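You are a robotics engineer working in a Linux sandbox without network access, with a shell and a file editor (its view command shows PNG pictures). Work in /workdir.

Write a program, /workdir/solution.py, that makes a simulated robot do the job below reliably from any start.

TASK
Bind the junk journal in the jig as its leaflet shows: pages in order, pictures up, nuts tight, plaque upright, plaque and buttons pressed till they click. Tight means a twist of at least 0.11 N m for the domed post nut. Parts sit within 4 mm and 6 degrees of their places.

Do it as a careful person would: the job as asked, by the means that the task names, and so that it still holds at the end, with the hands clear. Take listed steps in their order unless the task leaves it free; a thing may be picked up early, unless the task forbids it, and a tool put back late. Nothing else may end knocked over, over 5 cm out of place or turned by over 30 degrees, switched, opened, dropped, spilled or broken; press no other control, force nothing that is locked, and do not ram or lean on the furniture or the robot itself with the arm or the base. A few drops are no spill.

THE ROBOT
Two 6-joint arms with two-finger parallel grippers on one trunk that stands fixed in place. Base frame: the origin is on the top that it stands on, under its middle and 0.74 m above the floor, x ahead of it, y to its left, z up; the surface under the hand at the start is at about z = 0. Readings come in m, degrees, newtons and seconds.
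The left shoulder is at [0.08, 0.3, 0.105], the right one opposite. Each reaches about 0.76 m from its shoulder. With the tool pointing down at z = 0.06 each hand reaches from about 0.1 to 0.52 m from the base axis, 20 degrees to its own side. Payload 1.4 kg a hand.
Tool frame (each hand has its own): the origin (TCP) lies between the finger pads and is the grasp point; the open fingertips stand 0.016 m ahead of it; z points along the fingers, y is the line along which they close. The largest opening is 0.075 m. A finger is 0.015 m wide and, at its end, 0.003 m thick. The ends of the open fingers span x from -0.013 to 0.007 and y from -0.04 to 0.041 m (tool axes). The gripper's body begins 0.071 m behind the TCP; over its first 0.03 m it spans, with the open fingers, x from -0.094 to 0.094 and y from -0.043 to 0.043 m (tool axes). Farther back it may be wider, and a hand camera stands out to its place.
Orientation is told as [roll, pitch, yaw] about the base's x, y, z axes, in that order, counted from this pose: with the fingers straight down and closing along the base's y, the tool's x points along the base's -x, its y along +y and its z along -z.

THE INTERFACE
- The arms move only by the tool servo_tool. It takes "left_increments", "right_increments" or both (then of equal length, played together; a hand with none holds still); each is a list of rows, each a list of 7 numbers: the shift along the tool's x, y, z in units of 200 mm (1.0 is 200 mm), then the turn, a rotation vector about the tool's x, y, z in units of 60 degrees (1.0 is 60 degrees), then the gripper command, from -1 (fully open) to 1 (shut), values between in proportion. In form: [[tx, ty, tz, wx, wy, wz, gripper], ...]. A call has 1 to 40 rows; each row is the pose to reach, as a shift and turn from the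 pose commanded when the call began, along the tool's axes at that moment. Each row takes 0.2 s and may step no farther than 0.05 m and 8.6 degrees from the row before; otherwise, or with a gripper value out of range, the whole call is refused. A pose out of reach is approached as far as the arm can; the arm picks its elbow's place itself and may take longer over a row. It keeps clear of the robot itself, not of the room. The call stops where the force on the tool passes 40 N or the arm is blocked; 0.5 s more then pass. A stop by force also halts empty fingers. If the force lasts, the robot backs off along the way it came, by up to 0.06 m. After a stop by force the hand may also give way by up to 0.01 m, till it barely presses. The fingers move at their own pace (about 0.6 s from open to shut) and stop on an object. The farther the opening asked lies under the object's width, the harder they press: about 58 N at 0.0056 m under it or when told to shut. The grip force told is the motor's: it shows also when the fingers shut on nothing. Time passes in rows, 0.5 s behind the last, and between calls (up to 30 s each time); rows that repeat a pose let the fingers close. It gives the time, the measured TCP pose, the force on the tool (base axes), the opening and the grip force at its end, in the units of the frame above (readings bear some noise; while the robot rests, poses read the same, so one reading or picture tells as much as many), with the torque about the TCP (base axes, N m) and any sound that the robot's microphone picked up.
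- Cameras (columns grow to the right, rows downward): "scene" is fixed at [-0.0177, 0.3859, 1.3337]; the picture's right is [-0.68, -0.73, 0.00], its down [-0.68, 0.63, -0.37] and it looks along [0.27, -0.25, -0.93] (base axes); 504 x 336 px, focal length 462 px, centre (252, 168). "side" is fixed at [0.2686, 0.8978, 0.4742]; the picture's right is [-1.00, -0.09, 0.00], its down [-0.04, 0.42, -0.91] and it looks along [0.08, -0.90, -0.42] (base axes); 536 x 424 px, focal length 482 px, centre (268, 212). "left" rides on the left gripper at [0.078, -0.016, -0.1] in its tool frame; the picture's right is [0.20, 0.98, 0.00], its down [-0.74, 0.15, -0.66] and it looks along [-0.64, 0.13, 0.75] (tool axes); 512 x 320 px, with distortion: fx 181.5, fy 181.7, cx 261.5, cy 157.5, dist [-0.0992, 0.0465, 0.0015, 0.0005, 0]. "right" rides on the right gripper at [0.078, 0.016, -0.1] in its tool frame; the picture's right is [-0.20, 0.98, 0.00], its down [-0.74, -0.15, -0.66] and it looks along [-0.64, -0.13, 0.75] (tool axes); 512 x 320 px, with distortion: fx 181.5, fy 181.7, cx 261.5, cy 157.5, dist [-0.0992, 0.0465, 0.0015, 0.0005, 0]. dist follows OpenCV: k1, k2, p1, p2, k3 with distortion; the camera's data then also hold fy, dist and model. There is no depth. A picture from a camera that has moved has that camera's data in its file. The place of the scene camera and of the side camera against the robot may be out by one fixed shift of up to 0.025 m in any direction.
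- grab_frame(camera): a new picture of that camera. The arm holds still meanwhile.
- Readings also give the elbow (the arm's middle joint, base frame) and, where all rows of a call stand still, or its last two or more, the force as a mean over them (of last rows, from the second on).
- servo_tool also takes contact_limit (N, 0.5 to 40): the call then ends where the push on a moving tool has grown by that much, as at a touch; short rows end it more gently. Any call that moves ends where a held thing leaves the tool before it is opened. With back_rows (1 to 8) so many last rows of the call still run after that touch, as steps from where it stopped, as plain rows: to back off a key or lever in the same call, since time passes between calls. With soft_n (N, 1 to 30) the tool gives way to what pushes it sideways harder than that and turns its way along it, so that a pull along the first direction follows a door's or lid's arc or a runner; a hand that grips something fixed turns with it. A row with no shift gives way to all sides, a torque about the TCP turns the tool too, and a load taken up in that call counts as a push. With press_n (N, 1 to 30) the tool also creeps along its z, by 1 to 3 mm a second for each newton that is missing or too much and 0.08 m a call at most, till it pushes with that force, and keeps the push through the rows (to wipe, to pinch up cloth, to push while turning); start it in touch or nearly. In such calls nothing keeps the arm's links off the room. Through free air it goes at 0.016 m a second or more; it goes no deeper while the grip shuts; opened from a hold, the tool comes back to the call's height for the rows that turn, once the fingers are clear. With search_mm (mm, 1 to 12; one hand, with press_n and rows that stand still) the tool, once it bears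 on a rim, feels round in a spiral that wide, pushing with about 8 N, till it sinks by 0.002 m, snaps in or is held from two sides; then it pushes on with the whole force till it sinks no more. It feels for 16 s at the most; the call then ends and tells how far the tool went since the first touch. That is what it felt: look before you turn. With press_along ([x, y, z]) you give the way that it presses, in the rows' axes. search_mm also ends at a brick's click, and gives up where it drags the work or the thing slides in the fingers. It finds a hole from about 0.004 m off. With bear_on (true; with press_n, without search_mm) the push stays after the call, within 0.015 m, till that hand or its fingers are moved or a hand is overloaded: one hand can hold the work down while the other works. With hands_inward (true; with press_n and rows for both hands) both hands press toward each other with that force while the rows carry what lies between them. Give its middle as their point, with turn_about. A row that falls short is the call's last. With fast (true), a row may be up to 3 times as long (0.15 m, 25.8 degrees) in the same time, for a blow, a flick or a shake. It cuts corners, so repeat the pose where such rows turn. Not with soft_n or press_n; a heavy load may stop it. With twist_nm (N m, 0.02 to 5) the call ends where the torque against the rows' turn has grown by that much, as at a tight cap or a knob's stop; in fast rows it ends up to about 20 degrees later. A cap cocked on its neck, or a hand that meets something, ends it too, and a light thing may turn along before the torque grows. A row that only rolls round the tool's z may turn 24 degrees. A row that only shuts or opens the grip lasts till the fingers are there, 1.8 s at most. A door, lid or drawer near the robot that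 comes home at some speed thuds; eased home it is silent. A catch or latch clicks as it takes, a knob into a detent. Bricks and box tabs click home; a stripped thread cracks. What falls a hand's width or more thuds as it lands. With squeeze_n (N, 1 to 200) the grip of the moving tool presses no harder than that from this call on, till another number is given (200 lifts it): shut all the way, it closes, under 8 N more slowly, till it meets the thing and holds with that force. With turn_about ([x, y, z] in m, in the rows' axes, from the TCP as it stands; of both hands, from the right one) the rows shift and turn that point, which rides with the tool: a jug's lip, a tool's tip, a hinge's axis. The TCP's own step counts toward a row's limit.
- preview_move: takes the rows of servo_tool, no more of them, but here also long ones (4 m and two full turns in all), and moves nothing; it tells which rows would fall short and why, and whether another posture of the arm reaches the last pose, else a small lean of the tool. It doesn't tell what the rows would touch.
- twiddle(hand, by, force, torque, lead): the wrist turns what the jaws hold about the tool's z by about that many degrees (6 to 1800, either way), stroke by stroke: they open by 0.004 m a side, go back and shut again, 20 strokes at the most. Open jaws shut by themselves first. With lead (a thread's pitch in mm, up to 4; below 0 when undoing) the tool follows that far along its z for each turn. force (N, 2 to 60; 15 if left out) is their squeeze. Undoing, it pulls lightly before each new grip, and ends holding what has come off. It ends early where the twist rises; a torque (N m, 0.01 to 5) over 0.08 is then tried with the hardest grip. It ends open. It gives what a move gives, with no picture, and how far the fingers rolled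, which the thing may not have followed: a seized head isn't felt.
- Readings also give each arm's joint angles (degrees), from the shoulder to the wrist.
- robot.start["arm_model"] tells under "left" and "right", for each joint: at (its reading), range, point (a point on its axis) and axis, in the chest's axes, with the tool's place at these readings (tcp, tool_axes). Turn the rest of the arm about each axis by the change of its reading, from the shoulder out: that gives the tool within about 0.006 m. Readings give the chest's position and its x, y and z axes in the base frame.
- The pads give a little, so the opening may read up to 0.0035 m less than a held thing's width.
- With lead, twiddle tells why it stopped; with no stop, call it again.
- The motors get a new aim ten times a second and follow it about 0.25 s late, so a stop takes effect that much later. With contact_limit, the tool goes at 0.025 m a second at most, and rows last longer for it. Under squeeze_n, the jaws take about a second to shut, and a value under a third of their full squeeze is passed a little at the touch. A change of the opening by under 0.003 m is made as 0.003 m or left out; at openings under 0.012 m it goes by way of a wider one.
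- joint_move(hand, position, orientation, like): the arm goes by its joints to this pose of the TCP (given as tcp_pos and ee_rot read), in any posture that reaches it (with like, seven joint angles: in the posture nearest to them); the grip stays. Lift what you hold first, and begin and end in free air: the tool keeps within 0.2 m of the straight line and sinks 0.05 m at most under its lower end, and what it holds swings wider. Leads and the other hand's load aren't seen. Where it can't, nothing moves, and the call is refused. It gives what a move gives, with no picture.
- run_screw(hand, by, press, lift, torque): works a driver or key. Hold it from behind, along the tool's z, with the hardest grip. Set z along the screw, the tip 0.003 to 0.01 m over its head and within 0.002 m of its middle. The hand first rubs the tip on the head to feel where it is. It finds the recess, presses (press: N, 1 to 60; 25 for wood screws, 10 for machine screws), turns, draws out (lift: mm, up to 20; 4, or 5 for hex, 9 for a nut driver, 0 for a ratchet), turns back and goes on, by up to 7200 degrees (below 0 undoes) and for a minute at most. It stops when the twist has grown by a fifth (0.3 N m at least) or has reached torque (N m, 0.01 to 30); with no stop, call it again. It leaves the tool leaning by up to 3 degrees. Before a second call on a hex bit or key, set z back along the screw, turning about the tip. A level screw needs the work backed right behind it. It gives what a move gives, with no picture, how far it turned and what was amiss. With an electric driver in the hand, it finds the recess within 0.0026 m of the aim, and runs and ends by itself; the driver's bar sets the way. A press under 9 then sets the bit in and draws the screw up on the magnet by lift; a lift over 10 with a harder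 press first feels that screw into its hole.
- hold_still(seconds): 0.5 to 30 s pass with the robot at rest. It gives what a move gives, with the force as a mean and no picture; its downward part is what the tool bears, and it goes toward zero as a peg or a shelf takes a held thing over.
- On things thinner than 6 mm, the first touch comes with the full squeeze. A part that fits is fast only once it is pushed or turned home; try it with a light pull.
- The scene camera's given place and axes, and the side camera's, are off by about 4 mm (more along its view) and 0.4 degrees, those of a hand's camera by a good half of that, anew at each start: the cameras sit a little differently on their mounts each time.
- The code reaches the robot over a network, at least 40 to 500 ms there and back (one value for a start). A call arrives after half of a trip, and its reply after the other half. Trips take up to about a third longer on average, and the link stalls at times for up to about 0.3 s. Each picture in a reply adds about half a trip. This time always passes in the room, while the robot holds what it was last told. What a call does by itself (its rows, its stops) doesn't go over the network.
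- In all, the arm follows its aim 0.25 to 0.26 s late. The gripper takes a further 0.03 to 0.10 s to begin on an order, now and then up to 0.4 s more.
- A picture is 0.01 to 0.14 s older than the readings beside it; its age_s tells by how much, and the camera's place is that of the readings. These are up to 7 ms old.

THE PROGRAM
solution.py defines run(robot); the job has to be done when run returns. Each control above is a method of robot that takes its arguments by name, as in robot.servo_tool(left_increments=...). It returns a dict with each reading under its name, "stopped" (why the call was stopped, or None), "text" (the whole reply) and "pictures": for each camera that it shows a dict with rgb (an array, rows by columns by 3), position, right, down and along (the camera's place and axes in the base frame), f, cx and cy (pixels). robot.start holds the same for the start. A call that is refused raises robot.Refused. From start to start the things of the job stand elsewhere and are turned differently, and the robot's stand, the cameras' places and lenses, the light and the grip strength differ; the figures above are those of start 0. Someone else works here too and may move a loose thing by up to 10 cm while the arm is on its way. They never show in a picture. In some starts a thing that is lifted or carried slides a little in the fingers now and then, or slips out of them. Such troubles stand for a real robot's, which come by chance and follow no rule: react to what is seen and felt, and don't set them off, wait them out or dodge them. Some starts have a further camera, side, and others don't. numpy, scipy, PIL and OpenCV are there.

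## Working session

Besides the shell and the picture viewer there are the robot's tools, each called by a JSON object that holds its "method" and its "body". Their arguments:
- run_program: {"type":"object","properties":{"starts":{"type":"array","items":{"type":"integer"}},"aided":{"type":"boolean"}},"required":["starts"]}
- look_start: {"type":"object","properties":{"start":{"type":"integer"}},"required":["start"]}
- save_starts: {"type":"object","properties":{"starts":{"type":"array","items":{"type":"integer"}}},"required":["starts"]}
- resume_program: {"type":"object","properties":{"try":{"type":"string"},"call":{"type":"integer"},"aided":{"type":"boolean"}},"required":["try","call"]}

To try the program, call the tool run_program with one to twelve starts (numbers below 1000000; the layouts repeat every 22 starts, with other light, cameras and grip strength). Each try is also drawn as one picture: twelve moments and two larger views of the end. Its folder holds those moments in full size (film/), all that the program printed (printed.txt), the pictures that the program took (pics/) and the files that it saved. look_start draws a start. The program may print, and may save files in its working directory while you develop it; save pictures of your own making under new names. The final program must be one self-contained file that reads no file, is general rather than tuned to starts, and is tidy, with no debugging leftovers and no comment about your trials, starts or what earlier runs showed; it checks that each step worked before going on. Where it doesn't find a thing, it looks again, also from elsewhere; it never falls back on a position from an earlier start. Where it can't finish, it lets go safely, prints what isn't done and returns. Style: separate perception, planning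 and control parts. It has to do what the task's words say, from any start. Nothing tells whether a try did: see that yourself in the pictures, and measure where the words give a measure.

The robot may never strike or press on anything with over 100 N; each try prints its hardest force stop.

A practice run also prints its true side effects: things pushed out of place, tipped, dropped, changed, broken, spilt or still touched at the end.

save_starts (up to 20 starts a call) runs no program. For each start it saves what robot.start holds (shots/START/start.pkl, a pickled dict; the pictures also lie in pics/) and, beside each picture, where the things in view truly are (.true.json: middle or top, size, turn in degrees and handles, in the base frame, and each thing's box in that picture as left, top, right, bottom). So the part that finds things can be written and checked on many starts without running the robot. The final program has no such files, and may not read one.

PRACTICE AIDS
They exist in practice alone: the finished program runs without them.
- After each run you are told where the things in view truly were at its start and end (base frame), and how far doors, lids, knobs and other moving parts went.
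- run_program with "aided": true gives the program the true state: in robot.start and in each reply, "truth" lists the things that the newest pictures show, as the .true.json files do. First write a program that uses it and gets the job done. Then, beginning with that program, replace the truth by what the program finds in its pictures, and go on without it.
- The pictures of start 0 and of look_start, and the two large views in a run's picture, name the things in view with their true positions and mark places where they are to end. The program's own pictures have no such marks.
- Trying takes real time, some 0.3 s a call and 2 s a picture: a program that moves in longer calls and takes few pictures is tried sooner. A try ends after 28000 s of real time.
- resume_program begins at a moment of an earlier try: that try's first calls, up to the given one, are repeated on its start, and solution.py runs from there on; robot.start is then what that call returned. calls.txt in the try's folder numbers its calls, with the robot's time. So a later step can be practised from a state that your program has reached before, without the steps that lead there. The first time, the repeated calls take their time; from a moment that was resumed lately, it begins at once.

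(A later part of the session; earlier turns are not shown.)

View /workdir/v/a.png

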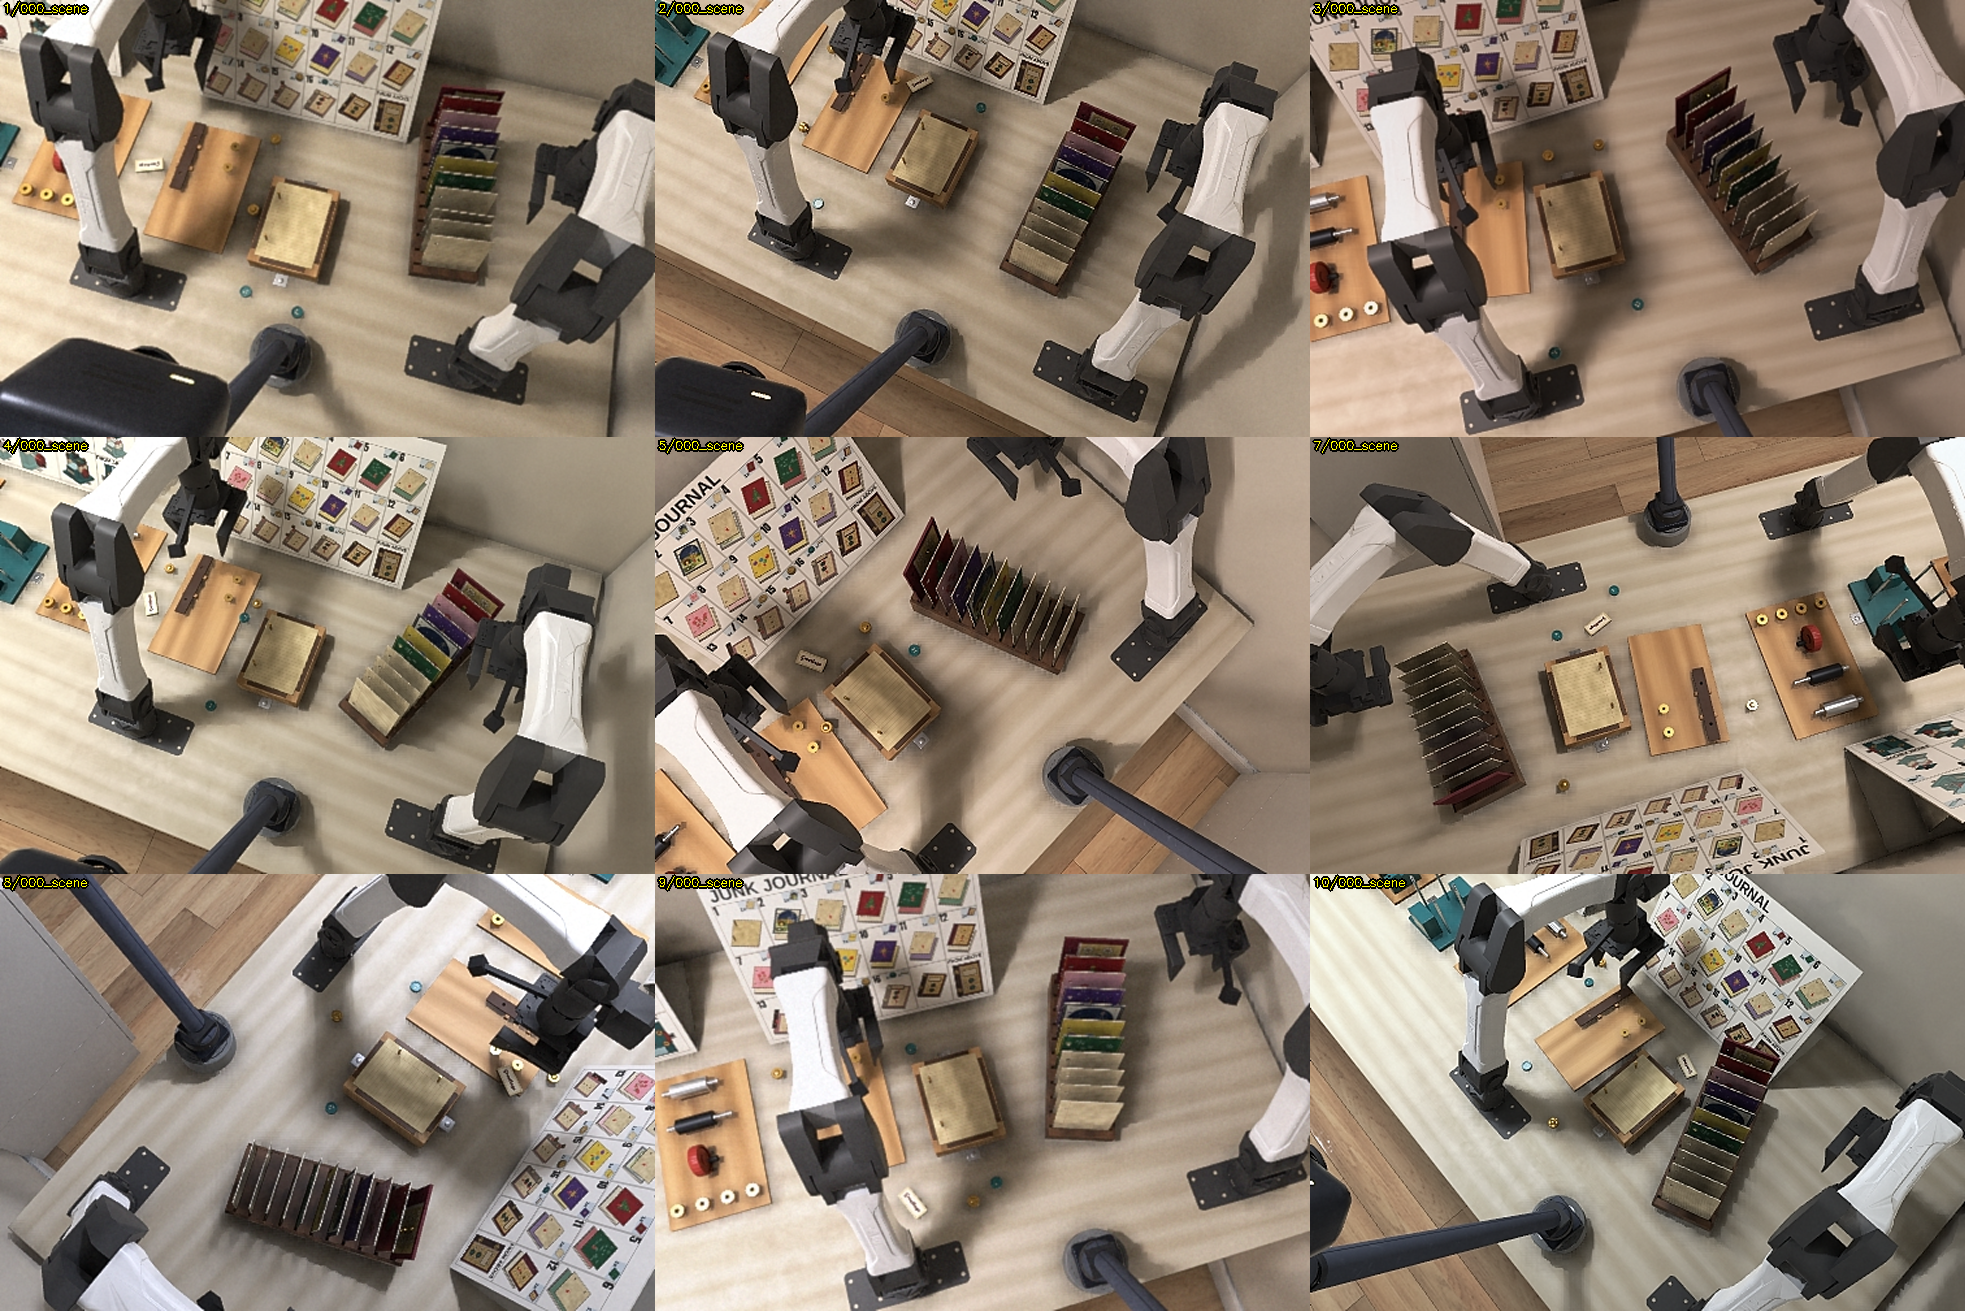

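View /workdir/v/b.png

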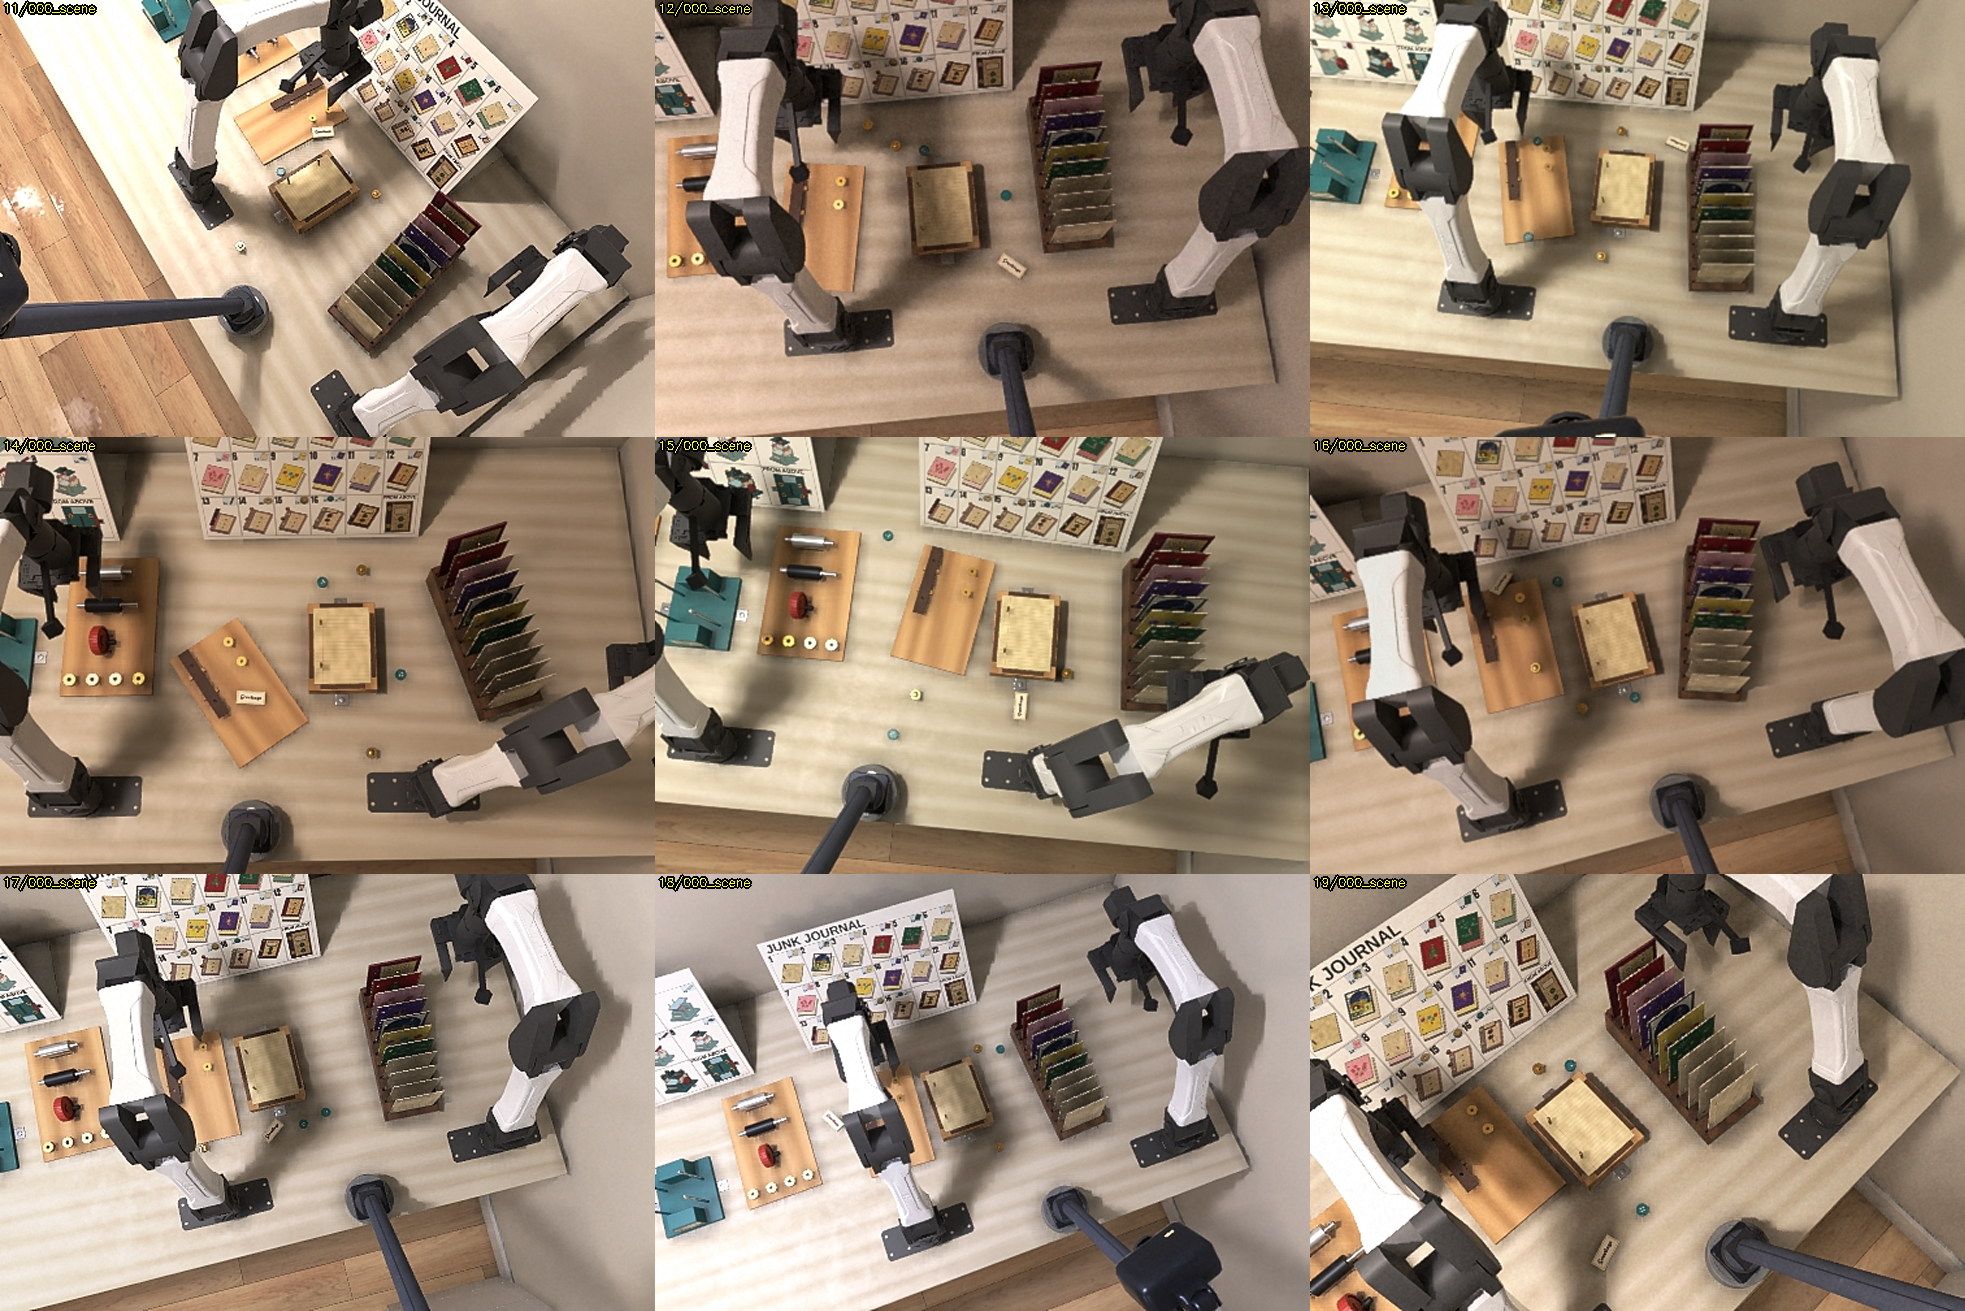

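```bash
cd /workdir; cat > tab.py <<'E'
import json,glob,pickle,os
import numpy as np
for s in range(22):
    if not os.path.exists(f'shots/{s}/start.pkl'): continue
    d=pickle.load(open(f'shots/{s}/start.pkl','rb'))
    t=json.load(open(f'shots/{s}/pics/000_scene.true.json'))['things']
    print('==',s,d['left_tcp_pos'],d['right_tcp_pos'],list(d['pictures']),np.round(d['pictures']['scene']['position'],2),d['pictures']['scene']['f'],d['pictures']['scene']['rgb'].shape, d['pictures']['left']['f'],d['pictures']['left']['rgb'].shape)
    o=[]
    for x in t:
        if 'page' in x['name'] and x['name']!='red card page':continue
        o.append(f"{x['name']} {x['centre']} {x['yaw']}"+(f" {x['size']}" if s==1 or 'plaque' in x['name'] else ''))
    print('  '+'; '.join(o))
E
python3 tab.py
```

```text
== 0 [0.3961, 0.2958, 0.121] [0.3973, -0.2958, 0.1246] ['scene', 'right', 'left', 'side'] [-0.02  0.39  1.33] 461.6 (336, 504, 3) 181.5 (320, 512, 3)
  red card page [0.472, -0.116, 0.11] -90.0; front cover [0.496, -0.115, 0.117] -90.0; spine strip [0.41, 0.375, 0.018] -90.0; brass washer [0.45, 0.295, 0.018] 90.0; brass washer [0.405, 0.295, 0.018] 90.0; domed post nut [0.438, 0.44, 0.009] 126.0; snap button [0.284, 0.063, 0.004] -160.0
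== 1 [0.397, 0.2952, 0.1294] [0.2924, -0.3739, 0.1331] ['scene', 'right', 'left', 'side'] [-0.08 -0.1   0.98] 430.9 (336, 504, 3) 181.5 (320, 512, 3)
  red card page [0.449, -0.203, 0.11] -83.0 [0.096, 0.136, 0.001]; front cover [0.466, -0.198, 0.117] -82.0 [0.102, 0.142, 0.007]; spine strip [0.31, 0.275, 0.018] -90.0 [0.022, 0.142, 0.004]; brass washer [0.35, 0.195, 0.018] 90.0 [0.018, 0.018, 0.002]; brass washer [0.305, 0.195, 0.018] 90.0 [0.018, 0.018, 0.002]; domed post nut [0.389, 0.128, 0.009] 15.0 [0.02, 0.019, 0.017]; snap button [0.091, 0.093, 0.004] -178.0 [0.021, 0.021, 0.008]
== 2 [0.3943, 0.2955, 0.1239] [0.3964, -0.2951, 0.1242] ['scene', 'right', 'left', 'side'] [-0.01 -0.13  1.02] 414.5 (336, 504, 3) 181.5 (320, 512, 3)
  red card page [0.426, -0.137, 0.11] -92.0; front cover [0.45, -0.138, 0.117] -92.0; spine strip [0.406, 0.37, 0.018] -90.0; brass washer [0.446, 0.29, 0.018] 90.0; brass washer [0.401, 0.29, 0.018] 90.0; domed post nut [0.275, 0.413, 0.01] 178.0; snap button [0.469, 0.105, 0.004] 117.0
== 3 [0.3973, 0.2948, 0.1115] [0.3985, -0.2954, 0.1246] ['scene', 'right', 'left', 'side'] [0.07 0.11 1.05] 461.6 (336, 504, 3) 181.5 (320, 512, 3)
  red card page [0.417, -0.114, 0.11] -72.0; front cover [0.44, -0.107, 0.117] -72.0; spine strip [0.409, 0.343, 0.018] -99.0; brass washer [0.436, 0.258, 0.018] 81.0; brass washer [0.392, 0.265, 0.018] 81.0; domed post nut [0.459, 0.072, 0.009] 170.0; snap button [0.162, 0.076, 0.004] -50.0
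== 4 [0.3976, 0.2952, 0.1276] [0.3042, -0.2964, 0.1281] ['scene', 'right', 'left', 'side'] [-0.02 -0.12  0.97] 386.9 (336, 504, 3) 181.5 (320, 512, 3)
  red card page [0.425, -0.202, 0.11] -114.0; front cover [0.447, -0.213, 0.117] -114.0; spine strip [0.36, 0.325, 0.018] -90.0; brass washer [0.4, 0.245, 0.018] 90.0; brass washer [0.355, 0.245, 0.018] 90.0; domed post nut [0.366, 0.186, 0.009] 64.0; snap button [0.328, 0.199, 0.009] -10.0
== 5 [0.3966, 0.2954, 0.1211] [0.3973, -0.2957, 0.1243] ['scene', 'right', 'left', 'side'] [0.12 0.12 1.04] 447.4 (336, 504, 3) 181.5 (320, 512, 3)
  red card page [0.393, -0.08, 0.11] -70.0; front cover [0.416, -0.071, 0.117] -70.0; spine strip [0.364, 0.358, 0.018] -98.0; brass washer [0.393, 0.273, 0.018] 82.0; brass washer [0.349, 0.279, 0.018] 82.0; domed post nut [0.357, 0.24, 0.017] 151.0; snap button [0.351, 0.038, 0.004] 168.0
== 7 [0.3965, 0.2952, 0.1209] [0.1915, -0.6257, 0.1309] ['scene', 'right', 'left', 'side'] [ 0.6  -0.26  1.03] 419.5 (336, 504, 3) 181.5 (320, 512, 3)
  red card page [0.419, -0.474, 0.11] -80.0; front cover [0.443, -0.47, 0.117] -80.0; spine strip [0.397, -0.051, 0.018] -96.0; brass washer [0.429, -0.135, 0.018] 84.0; brass washer [0.384, -0.13, 0.018] 84.0; domed post nut [0.464, -0.345, 0.009] -11.0; snap button [0.177, -0.286, 0.004] -16.0
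== 8 [0.3975, 0.2953, 0.1231] [0.3969, -0.2954, 0.1243] ['scene', 'right', 'left', 'side'] [ 0.39 -0.17  1.01] 461.6 (336, 504, 3) 181.5 (320, 512, 3)
  red card page [0.428, -0.057, 0.11] -69.0; front cover [0.451, -0.049, 0.117] -69.0; spine strip [0.41, 0.375, 0.018] -90.0; brass washer [0.45, 0.295, 0.018] 90.0; brass washer [0.405, 0.295, 0.018] 90.0; domed post nut [0.511, 0.317, 0.009] -113.0; snap button [0.224, 0.317, 0.004] 53.0
== 9 [0.3968, 0.2955, 0.1215] [0.3987, -0.2955, 0.1278] ['scene', 'right', 'left', 'side'] [0.05 0.18 1.05] 461.6 (336, 504, 3) 181.5 (320, 512, 3)
  red card page [0.437, -0.125, 0.11] -109.0; front cover [0.46, -0.133, 0.117] -109.0; spine strip [0.41, 0.375, 0.018] -90.0; brass washer [0.45, 0.295, 0.018] 90.0; brass washer [0.405, 0.295, 0.018] 90.0; domed post nut [0.148, 0.162, 0.009] -121.0; snap button [0.168, 0.116, 0.004] -74.0
== 10 [0.3925, 0.2956, 0.1149] [0.3976, -0.2955, 0.1236] ['scene', 'right', 'left', 'side'] [ 0.01 -0.2   0.99] 395.1 (336, 504, 3) 181.5 (320, 512, 3)
  red card page [0.405, -0.044, 0.11] -67.0; front cover [0.428, -0.035, 0.117] -67.0; spine strip [0.368, 0.292, 0.018] -95.0; brass washer [0.401, 0.209, 0.018] 85.0; brass washer [0.356, 0.213, 0.018] 85.0; domed post nut [0.442, 0.387, 0.009] -137.0; snap button [0.158, 0.3, 0.004] -112.0
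== 11 [0.3943, 0.2953, 0.1215] [0.3988, -0.2956, 0.124] ['scene', 'right', 'left', 'side'] [ 0.07 -0.21  1.  ] 355.0 (336, 504, 3) 181.5 (320, 512, 3)
  red card page [0.402, -0.11, 0.11] -80.0; front cover [0.426, -0.105, 0.117] -80.0; spine strip [0.383, 0.381, 0.018] -92.0; brass washer [0.42, 0.299, 0.018] 88.0; brass washer [0.375, 0.301, 0.018] 88.0; domed post nut [0.384, 0.057, 0.009] 167.0; snap button [0.131, 0.366, 0.004] -175.0
== 12 [0.3914, 0.2959, 0.128] [0.3975, -0.2956, 0.129] ['scene', 'right', 'left', 'side'] [0.07 0.03 1.  ] 405.6 (336, 504, 3) 181.5 (320, 512, 3)
  red card page [0.421, -0.147, 0.11] -90.0; front cover [0.445, -0.147, 0.117] -90.0; spine strip [0.313, 0.363, 0.018] -99.0; brass washer [0.34, 0.278, 0.018] 81.0; brass washer [0.296, 0.285, 0.018] 81.0; domed post nut [0.449, 0.222, 0.009] -147.0; snap button [0.39, 0.118, 0.004] -126.0
== 13 [0.3986, 0.2952, 0.1115] [0.3971, -0.2957, 0.1244] ['scene', 'right', 'left', 'side'] [-0.05 -0.04  1.  ] 363.1 (336, 504, 3) 181.5 (320, 512, 3)
  red card page [0.37, -0.154, 0.11] -85.0; front cover [0.395, -0.152, 0.117] -85.0; spine strip [0.346, 0.291, 0.018] -77.0; brass washer [0.403, 0.223, 0.018] 103.0; brass washer [0.359, 0.212, 0.018] 103.0; domed post nut [0.466, 0.06, 0.009] -151.0; snap button [0.422, 0.248, 0.012] -52.0
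== 14 [0.3928, 0.2957, 0.1228] [0.1888, -0.6231, 0.13] ['scene', 'right', 'left', 'side'] [ 0.05 -0.13  1.08] 451.5 (336, 504, 3) 181.5 (320, 512, 3)
  red card page [0.44, -0.392, 0.11] -73.0; front cover [0.464, -0.385, 0.117] -73.0; spine strip [0.258, 0.094, 0.018] -56.0; brass washer [0.336, 0.05, 0.018] 124.0; brass washer [0.298, 0.025, 0.018] 124.0; domed post nut [0.129, -0.21, 0.009] 37.0; snap button [0.456, -0.126, 0.004] 120.0
== 15 [0.3971, 0.2949, 0.1243] [0.1605, -0.5415, 0.1267] ['scene', 'right', 'left', 'side'] [ 0.06 -0.19  1.08] 419.6 (336, 504, 3) 181.5 (320, 512, 3)
  red card page [0.447, -0.508, 0.11] -88.0; front cover [0.471, -0.508, 0.117] -88.0; spine strip [0.417, -0.059, 0.018] -100.0; brass washer [0.442, -0.145, 0.018] 80.0; brass washer [0.398, -0.137, 0.018] 80.0; domed post nut [0.187, -0.06, 0.009] 100.0; snap button [0.108, -0.024, 0.004] -147.0
== 16 [0.3975, 0.2954, 0.125] [0.3012, -0.2963, 0.1275] ['scene', 'right', 'left', 'side'] [0.13 0.06 1.01] 397.8 (336, 504, 3) 181.5 (320, 512, 3)
  red card page [0.404, -0.186, 0.11] -108.0; front cover [0.428, -0.194, 0.117] -108.0; spine strip [0.41, 0.275, 0.018] -90.0; brass washer [0.45, 0.195, 0.018] 90.0; brass washer [0.405, 0.195, 0.018] 90.0; domed post nut [0.307, 0.196, 0.017] 146.0; snap button [0.206, 0.026, 0.004] 23.0
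== 17 [0.3964, 0.2954, 0.1208] [0.3971, -0.2955, 0.1244] ['scene', 'right', 'left', 'side'] [0.09 0.07 1.08] 372.2 (336, 504, 3) 181.5 (320, 512, 3)
  red card page [0.398, -0.147, 0.11] -93.0; front cover [0.422, -0.148, 0.117] -93.0; spine strip [0.364, 0.353, 0.018] -91.0; brass washer [0.403, 0.272, 0.018] 89.0; brass washer [0.358, 0.273, 0.018] 89.0; domed post nut [0.186, 0.319, 0.01] 89.0; snap button [0.187, 0.097, 0.004] 136.0
== 18 [0.3985, 0.2956, 0.1158] [0.3968, -0.2954, 0.1244] ['scene', 'right', 'left', 'side'] [-0.03  0.21  1.38] 461.6 (336, 504, 3) 181.5 (320, 512, 3)
  red card page [0.402, -0.096, 0.11] -87.0; front cover [0.427, -0.095, 0.117] -87.0; spine strip [0.377, 0.342, 0.018] -93.0; brass washer [0.413, 0.26, 0.018] 87.0; brass washer [0.368, 0.263, 0.018] 87.0; domed post nut [0.423, 0.051, 0.009] 43.0; snap button [0.405, 0.0, 0.004] -12.0
== 19 [0.3973, 0.2957, 0.1215] [0.3971, -0.2959, 0.1273] ['scene', 'right', 'left', 'side'] [0.03 0.2  1.01] 461.6 (336, 504, 3) 181.5 (320, 512, 3)
  red card page [0.406, -0.176, 0.11] -94.0; front cover [0.431, -0.178, 0.117] -94.0; spine strip [0.441, 0.239, 0.018] -91.0; brass washer [0.48, 0.159, 0.018] 89.0; brass washer [0.435, 0.16, 0.018] 89.0; domed post nut [0.466, 0.024, 0.009] 160.0; snap button [0.156, 0.06, 0.004] -18.0
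```

{"method": "save_starts", "body": {"starts": [20,21,28,22,23]}}

```text
shots/20: start.pkl, pics/000_scene.true.json, pics/000_right.true.json, pics/000_left.true.json, pics/000_side.true.json
shots/21: start.pkl, pics/000_scene.true.json, pics/000_right.true.json, pics/000_left.true.json, pics/000_side.true.json
shots/28: start.pkl, pics/000_scene.true.json, pics/000_right.true.json, pics/000_left.true.json, pics/000_side.true.json
shots/22: start.pkl, pics/000_scene.true.json, pics/000_right.true.json, pics/000_left.true.json, pics/000_side.true.json
shots/23: start.pkl, pics/000_scene.true.json, pics/000_right.true.json, pics/000_left.true.json, pics/000_side.true.json
```

```bash
cd /workdir; cat > top.py <<'E'
import pickle,cv2,numpy as np,sys,json
def proj(p,P):
    d=P-np.array(p['position']);z=d@p['along']
    return np.stack([p['cx']+p['f']*(d@p['right'])/z,p['cy']+p['f']*(d@p['down'])/z],-1)
def top(p,z=0.0,res=0.002):
    xs=np.arange(0.75,-0.05,-res);ys=np.arange(0.65,-0.7,-res)
    X,Y=np.meshgrid(xs,ys,indexing='ij');P=np.stack([X,Y,np.full_like(X,z)],-1)
    uv=proj(p,P).astype(np.float32)
    im=cv2.remap(p['rgb'][...,::-1].copy(),uv[...,0],uv[...,1],cv2.INTER_CUBIC)
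    for x in np.arange(0,0.75,0.1):
        for y in np.arange(-0.6,0.65,0.1):
            cv2.circle(im,(int((0.65-y)/res),int((0.75-x)/res)),1,(255,0,0) if abs(y)>1e-3 else (0,0,255),-1)
    return im
if __name__=='__main__':
    ims=[]
    for s in sys.argv[2:]:
        d=pickle.load(open(f'shots/{s}/start.pkl','rb'));im=top(d['pictures']['scene'])
        cv2.putText(im,s,(5,20),0,0.7,(0,255,255),2);ims.append(im)
    while len(ims)%3: ims.append(ims[0]*0)
    cv2.imwrite(sys.argv[1],np.vstack([np.hstack(ims[i:i+3]) for i in range(0,len(ims),3)]))
E
python3 top.py v/a.png 0 1 2 3 4 5 28 7 8 9 10 11; python3 top.py v/b.png 12 13 14 15 16 17 18 19 20 21 22 23
```

```text
(no output)
```

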